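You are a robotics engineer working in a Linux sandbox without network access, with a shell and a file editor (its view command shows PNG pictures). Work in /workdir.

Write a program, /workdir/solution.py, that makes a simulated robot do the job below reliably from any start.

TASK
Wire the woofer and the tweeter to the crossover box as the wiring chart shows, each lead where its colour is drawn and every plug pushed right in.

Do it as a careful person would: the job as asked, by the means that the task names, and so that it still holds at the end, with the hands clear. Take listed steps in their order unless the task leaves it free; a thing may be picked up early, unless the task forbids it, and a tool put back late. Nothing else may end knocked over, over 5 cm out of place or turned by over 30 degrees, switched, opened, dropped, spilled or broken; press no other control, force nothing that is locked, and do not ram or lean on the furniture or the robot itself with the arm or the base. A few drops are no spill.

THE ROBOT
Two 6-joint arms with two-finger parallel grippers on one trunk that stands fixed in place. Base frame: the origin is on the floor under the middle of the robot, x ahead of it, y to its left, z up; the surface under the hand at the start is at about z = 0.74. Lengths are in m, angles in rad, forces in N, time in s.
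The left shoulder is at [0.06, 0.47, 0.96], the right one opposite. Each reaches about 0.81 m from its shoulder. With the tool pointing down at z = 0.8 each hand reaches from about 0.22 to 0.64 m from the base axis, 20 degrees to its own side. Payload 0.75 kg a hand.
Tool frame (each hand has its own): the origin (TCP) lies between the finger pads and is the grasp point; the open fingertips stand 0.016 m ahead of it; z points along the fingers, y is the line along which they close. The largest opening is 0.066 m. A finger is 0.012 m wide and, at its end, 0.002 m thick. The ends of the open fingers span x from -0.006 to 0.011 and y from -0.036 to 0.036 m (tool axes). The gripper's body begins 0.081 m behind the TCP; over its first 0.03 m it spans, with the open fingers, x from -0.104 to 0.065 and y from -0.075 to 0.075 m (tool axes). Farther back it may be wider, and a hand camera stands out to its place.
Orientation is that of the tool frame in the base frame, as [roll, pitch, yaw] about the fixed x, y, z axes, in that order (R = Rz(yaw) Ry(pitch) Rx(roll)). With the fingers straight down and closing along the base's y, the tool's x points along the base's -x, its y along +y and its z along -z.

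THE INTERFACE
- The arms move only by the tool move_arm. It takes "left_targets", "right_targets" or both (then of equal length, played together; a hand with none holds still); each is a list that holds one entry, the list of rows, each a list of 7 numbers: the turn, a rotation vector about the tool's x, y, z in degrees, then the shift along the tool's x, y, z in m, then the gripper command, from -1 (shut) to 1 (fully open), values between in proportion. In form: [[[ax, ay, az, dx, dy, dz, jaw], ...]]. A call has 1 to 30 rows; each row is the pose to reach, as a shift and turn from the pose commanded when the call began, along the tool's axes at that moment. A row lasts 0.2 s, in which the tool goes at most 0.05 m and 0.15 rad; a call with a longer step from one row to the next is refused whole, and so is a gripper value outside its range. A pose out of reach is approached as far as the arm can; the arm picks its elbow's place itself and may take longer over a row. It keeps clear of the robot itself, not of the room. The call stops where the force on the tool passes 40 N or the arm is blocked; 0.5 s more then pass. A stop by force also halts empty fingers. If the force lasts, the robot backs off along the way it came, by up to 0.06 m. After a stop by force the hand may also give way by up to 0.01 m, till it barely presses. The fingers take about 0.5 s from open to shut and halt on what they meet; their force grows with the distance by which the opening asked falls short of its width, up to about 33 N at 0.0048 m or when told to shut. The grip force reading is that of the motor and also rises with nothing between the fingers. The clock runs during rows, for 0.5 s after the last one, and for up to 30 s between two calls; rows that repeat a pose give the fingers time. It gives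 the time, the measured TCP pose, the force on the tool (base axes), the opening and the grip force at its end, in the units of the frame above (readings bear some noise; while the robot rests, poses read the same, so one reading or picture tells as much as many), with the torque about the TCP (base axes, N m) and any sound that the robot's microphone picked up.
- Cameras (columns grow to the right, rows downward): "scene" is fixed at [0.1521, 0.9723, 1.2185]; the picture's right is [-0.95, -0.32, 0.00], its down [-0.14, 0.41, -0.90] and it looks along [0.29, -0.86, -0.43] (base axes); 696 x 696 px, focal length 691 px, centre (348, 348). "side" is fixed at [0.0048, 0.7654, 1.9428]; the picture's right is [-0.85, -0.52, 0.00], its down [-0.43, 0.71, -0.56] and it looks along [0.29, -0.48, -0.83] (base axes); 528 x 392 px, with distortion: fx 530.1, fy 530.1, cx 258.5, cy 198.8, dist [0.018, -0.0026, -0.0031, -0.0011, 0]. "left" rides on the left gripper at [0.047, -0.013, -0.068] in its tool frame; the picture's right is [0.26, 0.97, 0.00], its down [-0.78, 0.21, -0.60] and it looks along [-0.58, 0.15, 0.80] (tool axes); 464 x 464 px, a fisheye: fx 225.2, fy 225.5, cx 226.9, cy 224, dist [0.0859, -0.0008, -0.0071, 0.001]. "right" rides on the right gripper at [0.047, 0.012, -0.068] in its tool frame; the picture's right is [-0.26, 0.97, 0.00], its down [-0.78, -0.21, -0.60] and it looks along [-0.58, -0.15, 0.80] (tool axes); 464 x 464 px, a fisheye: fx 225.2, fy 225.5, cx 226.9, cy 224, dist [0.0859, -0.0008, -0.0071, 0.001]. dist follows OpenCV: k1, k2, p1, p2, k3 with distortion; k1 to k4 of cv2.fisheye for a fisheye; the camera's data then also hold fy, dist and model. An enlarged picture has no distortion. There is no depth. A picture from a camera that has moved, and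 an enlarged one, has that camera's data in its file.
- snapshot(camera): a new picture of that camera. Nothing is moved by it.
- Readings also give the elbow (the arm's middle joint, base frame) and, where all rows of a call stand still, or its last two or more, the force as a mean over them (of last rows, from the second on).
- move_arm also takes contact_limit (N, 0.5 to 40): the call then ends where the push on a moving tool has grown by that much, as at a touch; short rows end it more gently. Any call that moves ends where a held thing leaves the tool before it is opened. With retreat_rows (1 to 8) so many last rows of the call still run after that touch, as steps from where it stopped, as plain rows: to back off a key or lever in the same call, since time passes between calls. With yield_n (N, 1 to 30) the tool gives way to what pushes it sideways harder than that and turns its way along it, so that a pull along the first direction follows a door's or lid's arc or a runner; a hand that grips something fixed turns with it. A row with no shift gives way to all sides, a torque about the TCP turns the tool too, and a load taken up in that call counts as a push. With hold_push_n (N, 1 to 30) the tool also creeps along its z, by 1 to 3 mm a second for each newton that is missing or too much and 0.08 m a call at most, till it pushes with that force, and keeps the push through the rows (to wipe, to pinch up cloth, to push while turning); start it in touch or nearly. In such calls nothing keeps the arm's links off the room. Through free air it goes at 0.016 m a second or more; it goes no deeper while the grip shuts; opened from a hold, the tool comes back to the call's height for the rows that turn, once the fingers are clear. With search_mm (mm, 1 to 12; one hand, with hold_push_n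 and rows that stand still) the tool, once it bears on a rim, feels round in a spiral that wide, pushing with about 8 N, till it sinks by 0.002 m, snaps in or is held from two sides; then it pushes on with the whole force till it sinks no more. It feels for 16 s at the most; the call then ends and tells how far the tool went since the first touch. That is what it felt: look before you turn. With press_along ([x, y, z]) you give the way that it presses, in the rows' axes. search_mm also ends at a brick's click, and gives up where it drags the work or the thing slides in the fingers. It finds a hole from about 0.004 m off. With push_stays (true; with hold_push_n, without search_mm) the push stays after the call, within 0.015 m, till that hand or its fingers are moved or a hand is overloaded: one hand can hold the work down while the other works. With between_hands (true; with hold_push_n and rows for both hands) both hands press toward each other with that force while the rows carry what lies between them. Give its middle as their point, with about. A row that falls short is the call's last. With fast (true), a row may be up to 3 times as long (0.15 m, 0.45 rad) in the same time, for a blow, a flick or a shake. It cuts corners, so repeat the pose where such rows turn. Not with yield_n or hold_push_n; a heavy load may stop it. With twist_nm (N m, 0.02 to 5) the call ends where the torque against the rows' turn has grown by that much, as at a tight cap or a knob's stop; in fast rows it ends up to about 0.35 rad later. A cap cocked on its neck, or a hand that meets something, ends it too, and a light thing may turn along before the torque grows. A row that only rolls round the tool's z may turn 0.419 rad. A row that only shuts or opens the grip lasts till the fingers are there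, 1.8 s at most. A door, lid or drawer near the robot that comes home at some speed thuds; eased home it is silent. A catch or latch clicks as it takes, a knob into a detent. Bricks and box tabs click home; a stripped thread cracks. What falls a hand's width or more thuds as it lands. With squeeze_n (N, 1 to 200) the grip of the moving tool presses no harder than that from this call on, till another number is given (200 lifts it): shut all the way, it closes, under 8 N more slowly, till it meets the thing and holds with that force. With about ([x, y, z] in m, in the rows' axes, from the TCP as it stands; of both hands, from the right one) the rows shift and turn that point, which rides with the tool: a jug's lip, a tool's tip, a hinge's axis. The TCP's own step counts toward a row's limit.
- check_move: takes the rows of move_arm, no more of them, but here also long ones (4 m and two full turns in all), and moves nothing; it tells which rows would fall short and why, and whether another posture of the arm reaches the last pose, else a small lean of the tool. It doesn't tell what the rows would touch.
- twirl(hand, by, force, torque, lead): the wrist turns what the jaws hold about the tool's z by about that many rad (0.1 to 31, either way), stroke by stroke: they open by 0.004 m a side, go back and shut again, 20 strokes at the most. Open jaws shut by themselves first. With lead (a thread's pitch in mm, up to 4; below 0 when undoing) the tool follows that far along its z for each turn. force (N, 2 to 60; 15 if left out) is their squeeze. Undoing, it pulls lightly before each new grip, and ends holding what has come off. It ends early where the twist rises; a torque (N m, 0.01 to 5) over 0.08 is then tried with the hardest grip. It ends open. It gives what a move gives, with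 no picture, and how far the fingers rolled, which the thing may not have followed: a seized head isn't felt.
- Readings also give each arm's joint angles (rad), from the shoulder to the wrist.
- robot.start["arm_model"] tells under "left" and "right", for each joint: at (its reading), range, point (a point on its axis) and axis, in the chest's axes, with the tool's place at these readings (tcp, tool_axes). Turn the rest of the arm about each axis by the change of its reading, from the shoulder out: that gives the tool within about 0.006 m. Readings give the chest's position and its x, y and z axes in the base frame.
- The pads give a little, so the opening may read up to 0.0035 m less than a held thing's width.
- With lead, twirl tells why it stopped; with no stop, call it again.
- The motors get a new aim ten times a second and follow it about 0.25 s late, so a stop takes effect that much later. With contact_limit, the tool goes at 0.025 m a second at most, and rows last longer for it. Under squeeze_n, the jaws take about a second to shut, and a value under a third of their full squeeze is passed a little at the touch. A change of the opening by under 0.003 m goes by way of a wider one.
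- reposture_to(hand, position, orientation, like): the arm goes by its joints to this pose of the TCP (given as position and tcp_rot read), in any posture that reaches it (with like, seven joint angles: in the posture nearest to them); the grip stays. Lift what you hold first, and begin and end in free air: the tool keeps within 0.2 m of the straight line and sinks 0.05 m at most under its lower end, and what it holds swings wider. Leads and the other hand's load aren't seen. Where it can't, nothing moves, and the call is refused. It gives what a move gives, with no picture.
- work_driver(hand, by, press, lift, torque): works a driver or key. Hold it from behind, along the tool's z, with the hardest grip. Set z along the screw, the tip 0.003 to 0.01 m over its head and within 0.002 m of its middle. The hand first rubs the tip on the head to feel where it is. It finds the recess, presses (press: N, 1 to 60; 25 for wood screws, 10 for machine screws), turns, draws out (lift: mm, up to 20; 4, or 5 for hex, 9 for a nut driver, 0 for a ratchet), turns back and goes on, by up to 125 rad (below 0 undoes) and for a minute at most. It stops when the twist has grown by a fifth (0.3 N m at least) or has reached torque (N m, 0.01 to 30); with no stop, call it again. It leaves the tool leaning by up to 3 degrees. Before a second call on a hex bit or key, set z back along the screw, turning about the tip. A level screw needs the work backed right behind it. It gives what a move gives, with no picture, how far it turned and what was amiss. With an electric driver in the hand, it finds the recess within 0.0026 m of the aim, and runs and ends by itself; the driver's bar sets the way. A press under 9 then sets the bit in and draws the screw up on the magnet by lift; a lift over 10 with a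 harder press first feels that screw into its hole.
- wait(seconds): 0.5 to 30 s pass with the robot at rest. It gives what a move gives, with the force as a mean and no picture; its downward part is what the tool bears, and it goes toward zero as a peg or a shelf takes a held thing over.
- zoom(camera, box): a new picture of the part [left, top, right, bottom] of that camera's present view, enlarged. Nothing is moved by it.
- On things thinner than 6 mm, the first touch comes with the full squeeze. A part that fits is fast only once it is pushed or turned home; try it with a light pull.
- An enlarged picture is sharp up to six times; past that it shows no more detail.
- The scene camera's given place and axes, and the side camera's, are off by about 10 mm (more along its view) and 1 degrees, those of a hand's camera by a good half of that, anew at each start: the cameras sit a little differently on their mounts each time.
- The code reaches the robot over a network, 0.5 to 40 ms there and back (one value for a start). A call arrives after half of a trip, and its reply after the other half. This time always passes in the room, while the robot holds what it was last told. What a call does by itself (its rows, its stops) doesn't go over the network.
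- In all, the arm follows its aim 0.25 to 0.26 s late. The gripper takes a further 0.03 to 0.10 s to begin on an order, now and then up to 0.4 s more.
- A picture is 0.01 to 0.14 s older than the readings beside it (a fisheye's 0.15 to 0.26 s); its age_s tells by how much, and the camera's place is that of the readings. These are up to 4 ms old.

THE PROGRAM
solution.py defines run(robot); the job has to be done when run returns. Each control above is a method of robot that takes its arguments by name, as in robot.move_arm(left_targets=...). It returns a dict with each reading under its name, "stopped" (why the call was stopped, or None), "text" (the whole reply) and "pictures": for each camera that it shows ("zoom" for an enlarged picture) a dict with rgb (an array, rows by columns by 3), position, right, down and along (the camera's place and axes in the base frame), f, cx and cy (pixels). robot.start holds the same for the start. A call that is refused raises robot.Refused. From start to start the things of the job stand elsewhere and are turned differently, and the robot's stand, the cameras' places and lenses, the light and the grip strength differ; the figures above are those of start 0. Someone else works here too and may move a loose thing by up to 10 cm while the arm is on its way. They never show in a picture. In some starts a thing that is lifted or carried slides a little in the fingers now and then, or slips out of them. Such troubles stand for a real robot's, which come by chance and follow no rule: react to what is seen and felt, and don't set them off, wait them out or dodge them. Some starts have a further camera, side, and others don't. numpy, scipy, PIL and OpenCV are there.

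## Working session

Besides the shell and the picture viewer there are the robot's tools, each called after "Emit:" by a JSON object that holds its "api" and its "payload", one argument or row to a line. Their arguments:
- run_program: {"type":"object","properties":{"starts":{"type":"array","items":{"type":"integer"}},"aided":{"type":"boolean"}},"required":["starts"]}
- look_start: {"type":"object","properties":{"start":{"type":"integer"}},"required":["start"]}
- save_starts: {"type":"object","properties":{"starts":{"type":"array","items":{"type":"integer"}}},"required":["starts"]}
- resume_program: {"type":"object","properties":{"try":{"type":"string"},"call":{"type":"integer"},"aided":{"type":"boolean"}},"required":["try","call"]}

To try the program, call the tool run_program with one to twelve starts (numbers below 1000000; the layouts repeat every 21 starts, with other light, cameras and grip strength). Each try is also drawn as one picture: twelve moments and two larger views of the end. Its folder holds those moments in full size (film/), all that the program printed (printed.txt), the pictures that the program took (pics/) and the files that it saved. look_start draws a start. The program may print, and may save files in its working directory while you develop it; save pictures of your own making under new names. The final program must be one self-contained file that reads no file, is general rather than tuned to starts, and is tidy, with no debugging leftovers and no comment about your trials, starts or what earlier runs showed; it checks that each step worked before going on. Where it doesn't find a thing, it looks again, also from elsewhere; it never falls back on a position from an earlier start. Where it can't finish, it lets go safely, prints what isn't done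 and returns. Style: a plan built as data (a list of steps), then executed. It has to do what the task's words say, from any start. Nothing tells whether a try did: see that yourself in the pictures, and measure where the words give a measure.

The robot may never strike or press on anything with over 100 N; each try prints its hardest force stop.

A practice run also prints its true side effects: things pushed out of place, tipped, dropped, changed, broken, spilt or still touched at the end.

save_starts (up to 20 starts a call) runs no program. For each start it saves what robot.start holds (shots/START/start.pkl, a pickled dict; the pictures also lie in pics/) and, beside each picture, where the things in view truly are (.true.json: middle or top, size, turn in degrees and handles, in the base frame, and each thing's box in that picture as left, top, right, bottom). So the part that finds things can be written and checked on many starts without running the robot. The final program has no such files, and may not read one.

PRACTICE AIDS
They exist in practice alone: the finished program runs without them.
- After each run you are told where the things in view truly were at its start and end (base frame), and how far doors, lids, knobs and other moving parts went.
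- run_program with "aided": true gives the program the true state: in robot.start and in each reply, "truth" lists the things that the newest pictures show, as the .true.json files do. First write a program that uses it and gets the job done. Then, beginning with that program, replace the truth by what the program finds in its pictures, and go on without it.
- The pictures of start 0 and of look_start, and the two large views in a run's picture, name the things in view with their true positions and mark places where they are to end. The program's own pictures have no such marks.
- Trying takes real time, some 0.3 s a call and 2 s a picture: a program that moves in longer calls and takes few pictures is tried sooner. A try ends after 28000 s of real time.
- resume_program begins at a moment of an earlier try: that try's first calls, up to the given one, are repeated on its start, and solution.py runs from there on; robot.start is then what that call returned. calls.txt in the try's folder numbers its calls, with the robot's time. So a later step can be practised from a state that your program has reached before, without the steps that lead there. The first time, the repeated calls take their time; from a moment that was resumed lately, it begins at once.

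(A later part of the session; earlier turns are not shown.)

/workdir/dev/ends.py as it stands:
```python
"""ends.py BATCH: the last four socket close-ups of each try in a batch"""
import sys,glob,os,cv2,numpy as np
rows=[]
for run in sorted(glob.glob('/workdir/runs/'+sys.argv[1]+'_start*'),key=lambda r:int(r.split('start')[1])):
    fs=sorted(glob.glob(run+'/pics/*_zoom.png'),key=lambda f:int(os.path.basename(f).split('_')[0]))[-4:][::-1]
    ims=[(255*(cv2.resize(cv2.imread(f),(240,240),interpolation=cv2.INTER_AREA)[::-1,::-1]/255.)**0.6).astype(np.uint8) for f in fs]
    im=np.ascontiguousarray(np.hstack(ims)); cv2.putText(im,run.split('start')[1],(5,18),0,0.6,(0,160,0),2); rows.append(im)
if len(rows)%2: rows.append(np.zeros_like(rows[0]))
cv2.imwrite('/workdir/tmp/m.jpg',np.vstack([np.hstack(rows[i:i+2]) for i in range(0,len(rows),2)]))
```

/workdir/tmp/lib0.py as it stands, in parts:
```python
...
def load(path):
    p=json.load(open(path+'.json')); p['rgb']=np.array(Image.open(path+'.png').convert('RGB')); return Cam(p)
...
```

View /workdir/tmp/m.jpg

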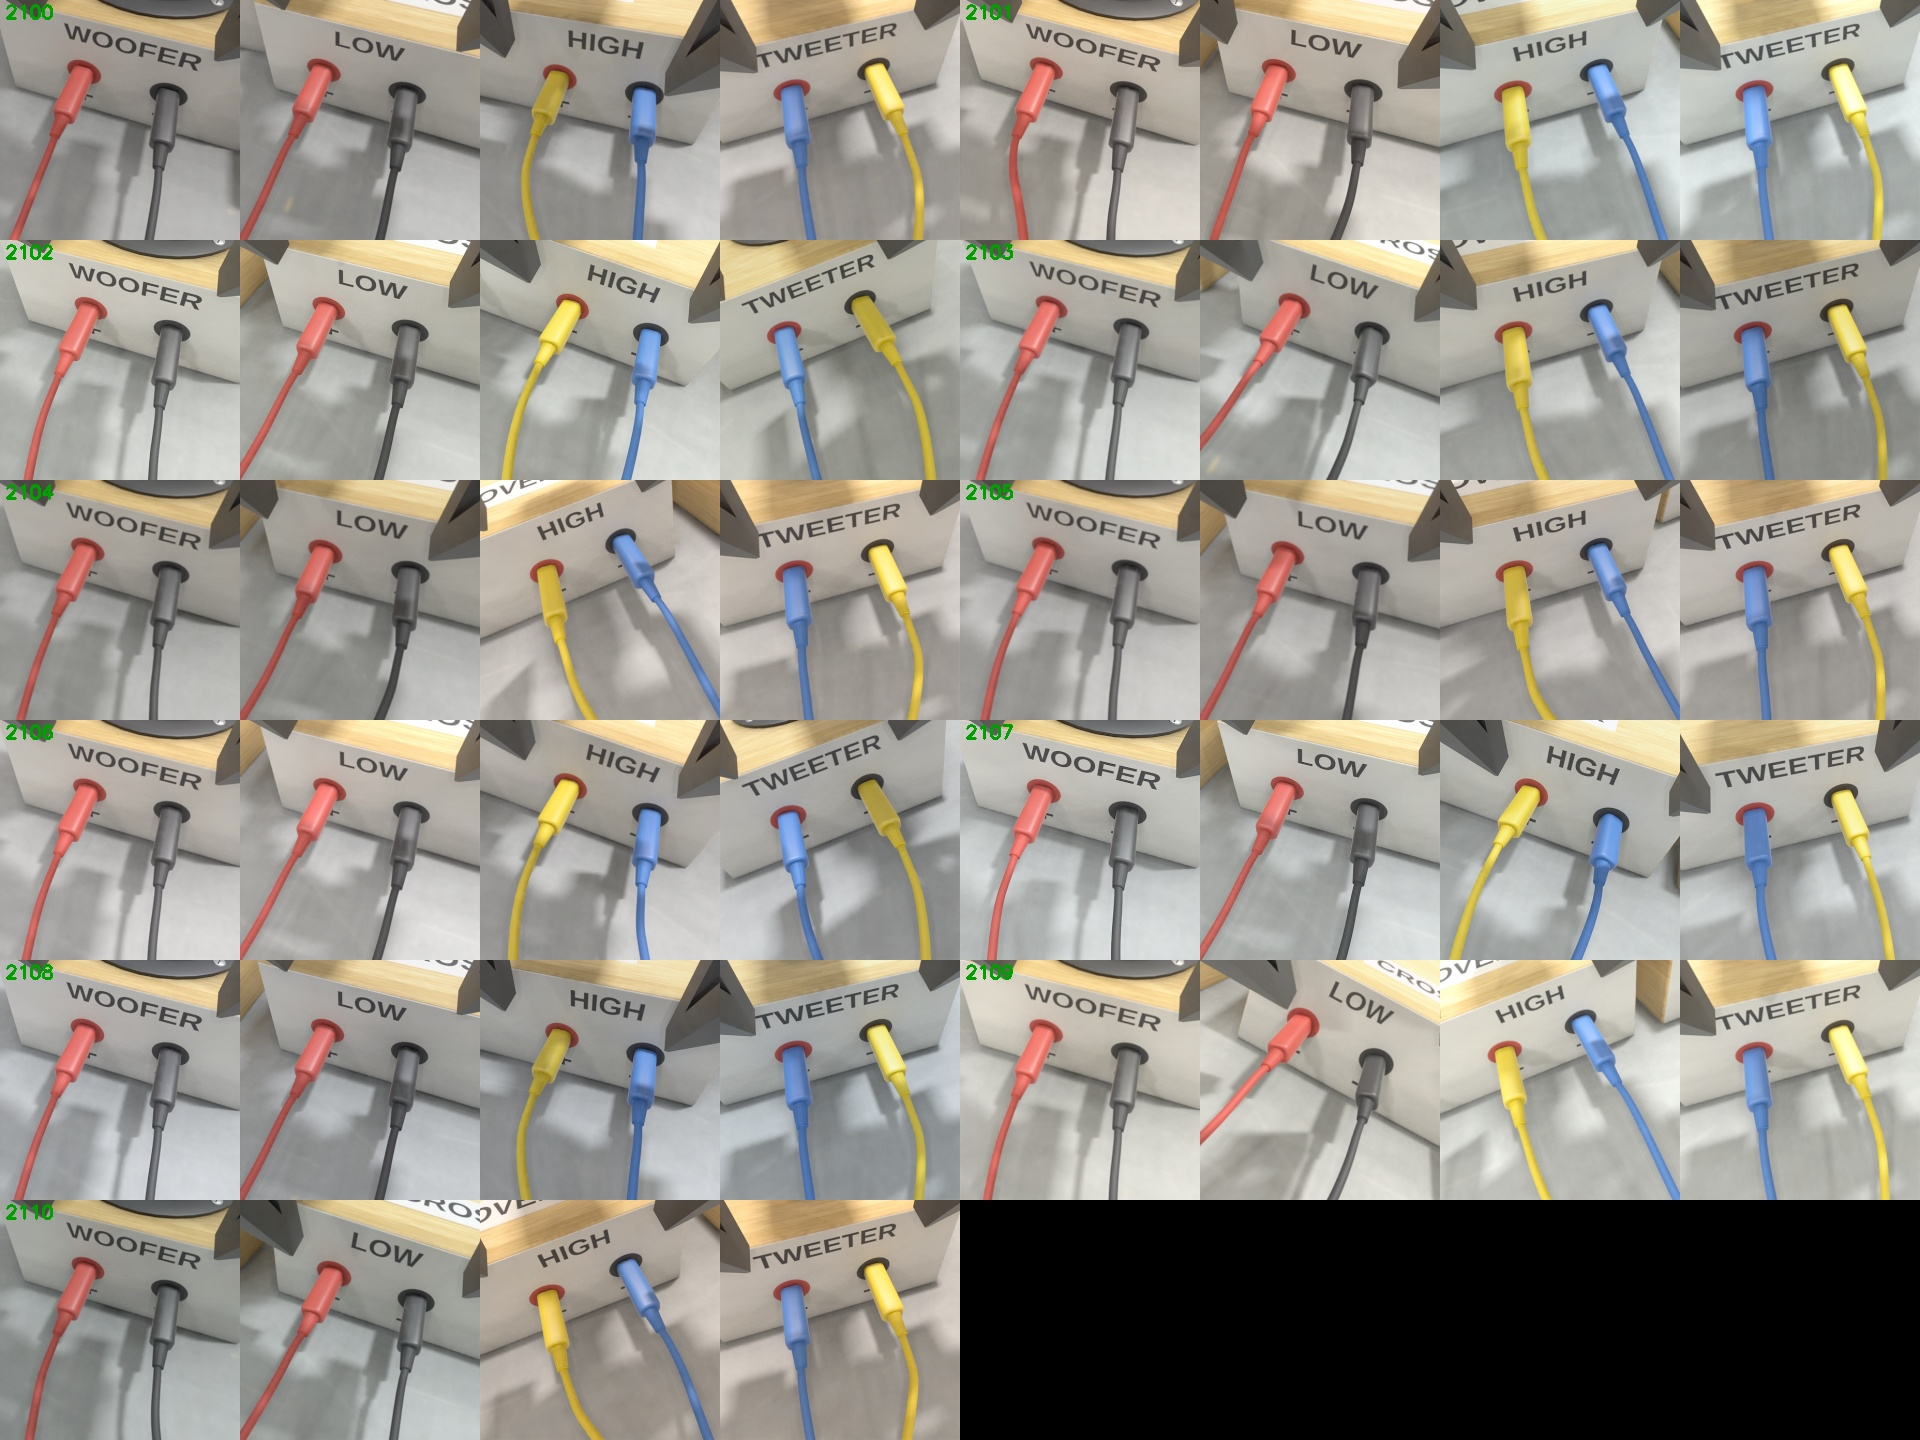

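```bash
cd /workdir/dev; python3 ends.py 049; cp ../tmp/m.jpg ../tmp/e49.jpg; ls ../runs/049_start2112/pics | head -40; grep -n "zoom" ../runs/049_start2112/calls.txt | head -20 | cut -c1-160
```

```text
000_left.json
000_left.png
000_right.json
000_right.png
000_scene.json
000_scene.png
000_side.json
000_side.png
002_left.json
002_left.png
005_right.json
005_right.png
007_zoom.json
007_zoom.png
008_zoom.json
008_zoom.png
011_zoom.json
011_zoom.png
012_zoom.json
012_zoom.png
016_zoom.json
016_zoom.png
017_zoom.json
017_zoom.png
019_zoom.json
019_zoom.png
020_zoom.json
020_zoom.png
024_zoom.json
024_zoom.png
027_zoom.json
027_zoom.png
031_zoom.json
031_zoom.png
037_zoom.json
037_zoom.png
040_zoom.json
040_zoom.png
044_zoom.json
044_zoom.png
6:6 10.8 s zoom
7:7 11.0 s zoom
9:9 14.1 s zoom
10:10 14.2 s zoom
13:13 21.1 s zoom
14:14 21.2 s zoom
16:16 24.2 s zoom
17:17 24.4 s zoom
20:20 28.2 s zoom
23:23 31.9 s zoom
26:26 35.9 s zoom
30:30 44.3 s zoom
33:33 48.3 s zoom
36:36 56.7 s zoom
49:49 90.0 s zoom
53:53 96.6 s zoom
56:56 98.8 s zoom
63:63 104.9 s zoom
72:72 111.6 s zoom
74:74 114.1 s zoom
```

View /workdir/tmp/e49.jpg

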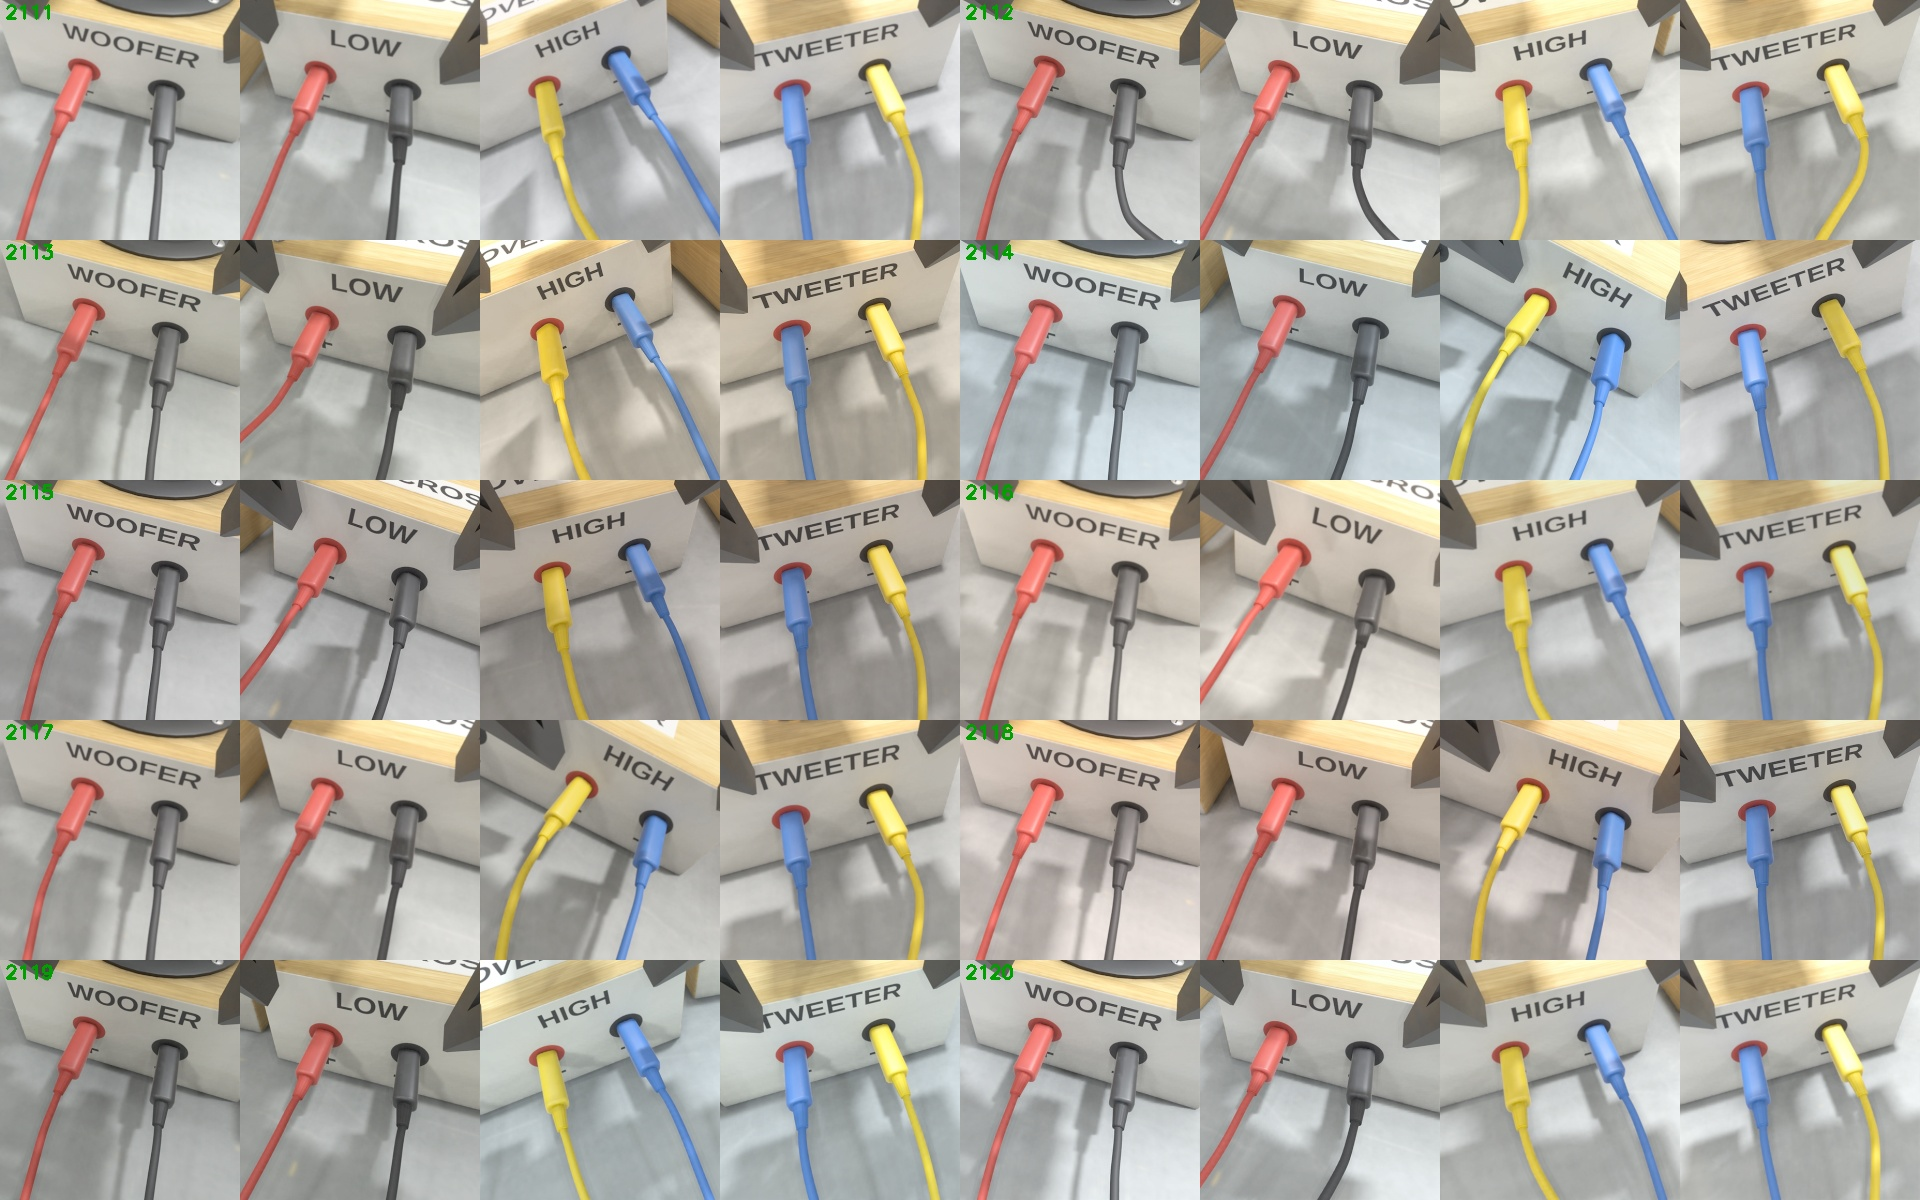

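View /workdir/runs/049_start2112/film.png

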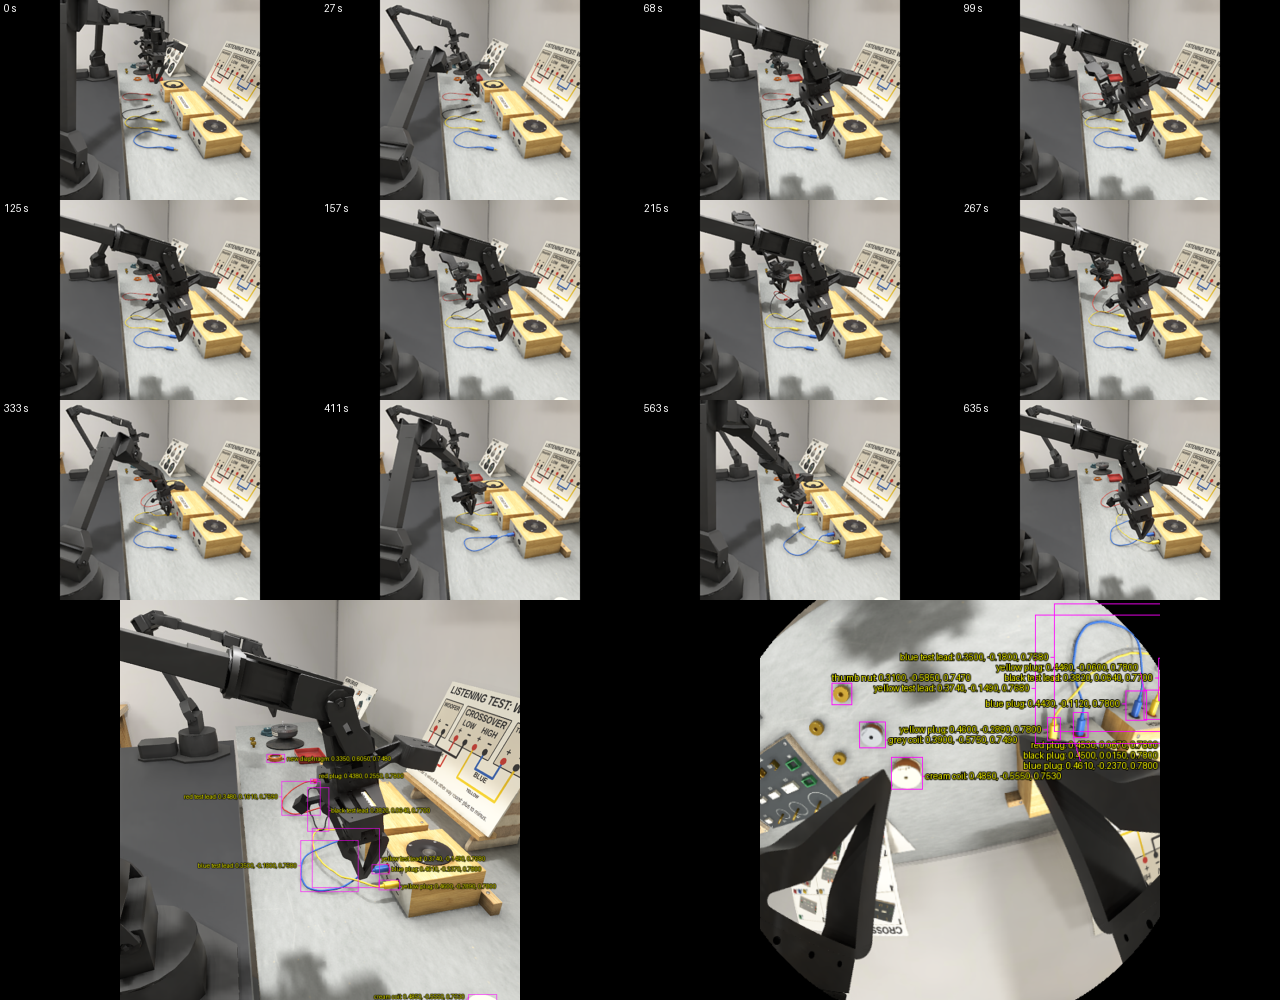

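```bash
cd /workdir/dev; python3 - <<'E'
import glob,os,json,cv2,numpy as np
ims=[]
for run in sorted(glob.glob('/workdir/runs/04[89]_start*')):
    js=sorted(glob.glob(run+'/pics/*_zoom.json'),key=lambda f:int(os.path.basename(f).split('_')[0]))[8:24]
    best=max(js,key=lambda f:json.load(open(f))['along'][2])
    im=np.ascontiguousarray(cv2.resize(cv2.imread(best[:-4]+'png'),(270,270),interpolation=cv2.INTER_AREA)[::-1,::-1])
    cv2.putText(im,run[-4:],(5,18),0,0.6,(0,160,0),2); ims.append(im)
cv2.imwrite('/workdir/tmp/ch.jpg',np.vstack([np.hstack(ims[i:i+7]) for i in range(0,21,7)]))
E
for r in 048_start2101 048_start2102 049_start2112; do echo $r; cat ../runs/$r/printed.txt; ls ../runs/$r/pics | grep png | tr '\n' ' ' | sed 's/_zoom.png//g'; echo; done; grep -il "stop\|block" ../runs/04[89]*/calls.txt
```

```text
048_start2101
the black plug in LOW -: a lead pulls at the black plug
All eight plugs are right in.
000_left.png 000_right.png 000_scene.png 000_side.png 002_left.png 005_right.png 007 008 011 012 016 017 019 020 024 027 031 036 040 044 048_left.png 050_left.png 053_left.png 057_right.png 061 064 069 072 080 089 091 114 116 121 124 126 134 145 147 172 174 178 182 189 197 199 222 224 229 232 239 257 262 265 272 282 284 307 311 315 318 326 334 336 358 360 365 368 384 388 391 398 411 413 435 437 441 444 451 461 463 484 486 490 493 500 513 515 534 536 539 542 544 
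048_start2102
the yellow plug in tweeter -: the fingers hold the yellow plug too near an end
All eight plugs are right in.
000_left.png 000_right.png 000_scene.png 000_side.png 002_left.png 005_right.png 007 008 011 012 016 017 019 020 024 029 033 037 039 042_left.png 045_left.png 047_left.png 051_right.png 054_right.png 056_right.png 060 065 069 077 089 091 113 116 121 124 132 145 147 168 170 175 178 185 198 201 222 225 227 231 234 242 251 254 274 276 281 284 291 300 303 326 328 332 336 354 358 361 368 378 380 399 402 406 409 417 426 428 450 454 460 463 470 489 493 496 512 514 518 521 529 538 540 561 563 566 568 570 
049_start2112
the blue plug in HIGH -: the fingers do not get round the blue plug
the blue plug in HIGH -: a lead pulls at the blue plug
the blue plug in HIGH -: a lead pulls at the blue plug
All eight plugs are right in.
000_left.png 000_right.png 000_scene.png 000_side.png 002_left.png 005_right.png 007 008 011 012 016 017 019 020 024 027 031 037 040 044 048_left.png 051_left.png 053_left.png 057_right.png 061 066 070 078 088 090 114 117 119 124 127 134 147 149 173 175 180 183 190 202 204 226 228 231 235 238 244 254 256 278 281 283 287 291 297 305 307 331 333 337 340 348 357 359 380 382 387 390 397 415 417 438 440 444 448 451 454 457 462 466 469 486 490 493 499 512 516 519 525 538 542 545 551 560 562 584 586 588 592 594 
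```

View /workdir/tmp/ch.jpg

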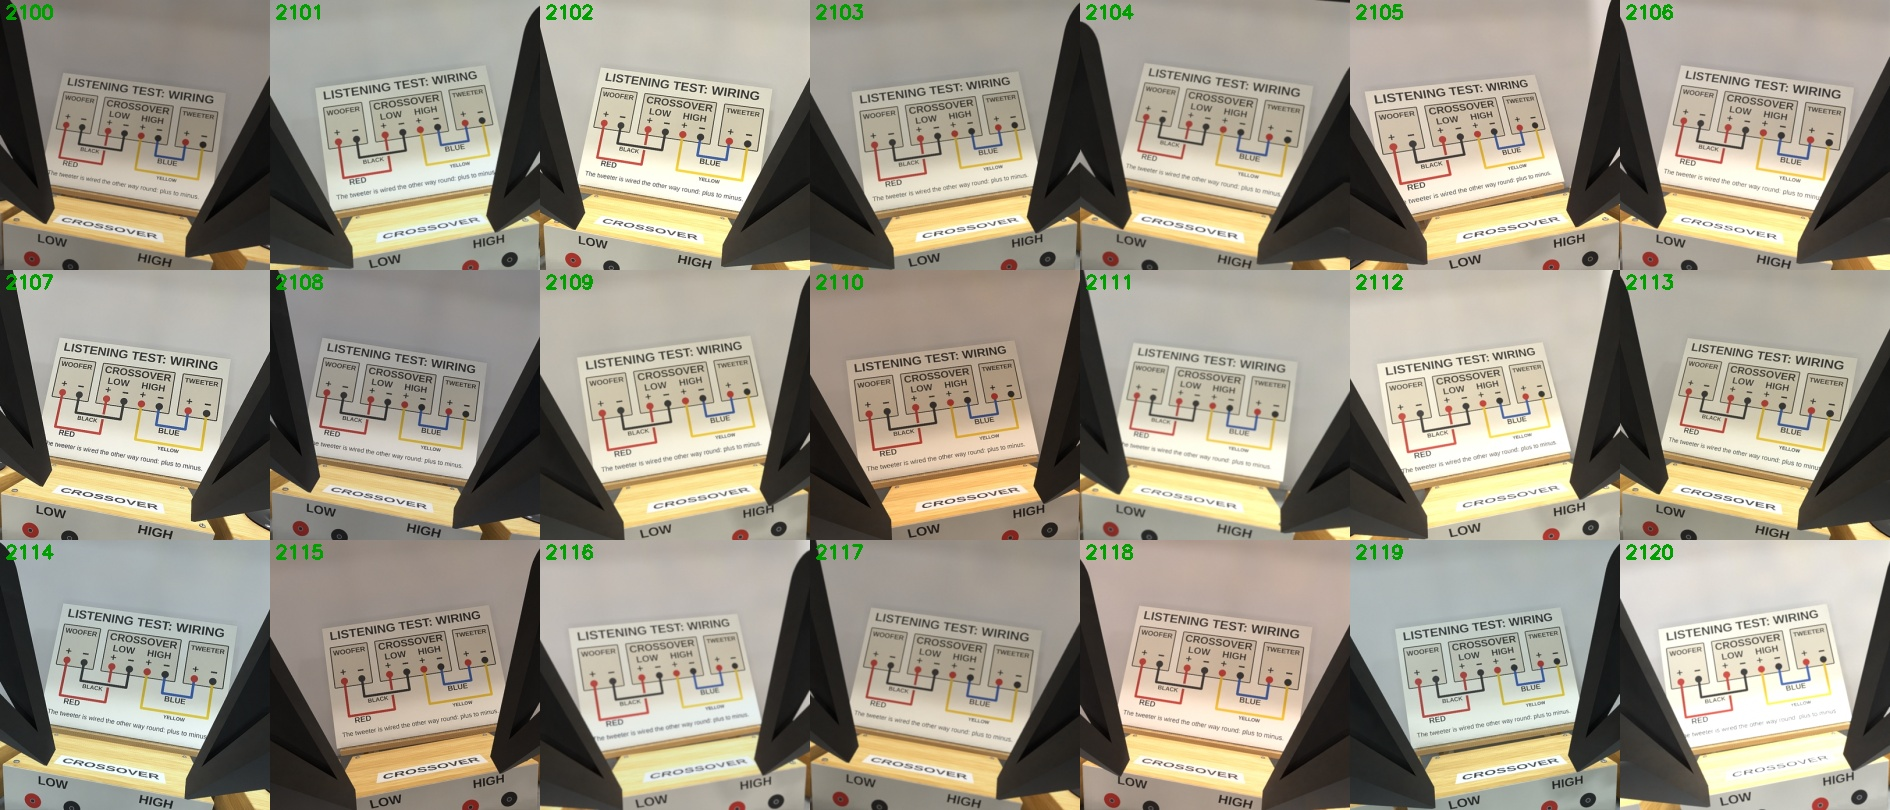

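```bash
cd /workdir/dev; python3 - <<'E'
import cv2,numpy as np
sel={'048_start2101':[224,229,232,239,257,262],'048_start2102':[454,460,463,470,489,493,496,512,514,518,521,529],'049_start2112':[440,444,448,454,462,466,469,486,490,493,516,519]}
ims=[]
for r,ns in sel.items():
    for n in ns:
        im=cv2.resize(cv2.imread(f'/workdir/runs/{r}/pics/{n:03d}_zoom.png'),(300,300)); im=(255*(im/255.)**0.7).astype(np.uint8)
        cv2.putText(im,f'{r[-4:]} {n}',(5,18),0,0.6,(0,200,0),2); ims.append(im)
cv2.imwrite('/workdir/tmp/m.jpg',np.vstack([np.hstack(ims[i:i+6]) for i in range(0,len(ims),6)]))
E
```

```text
(no output)
```

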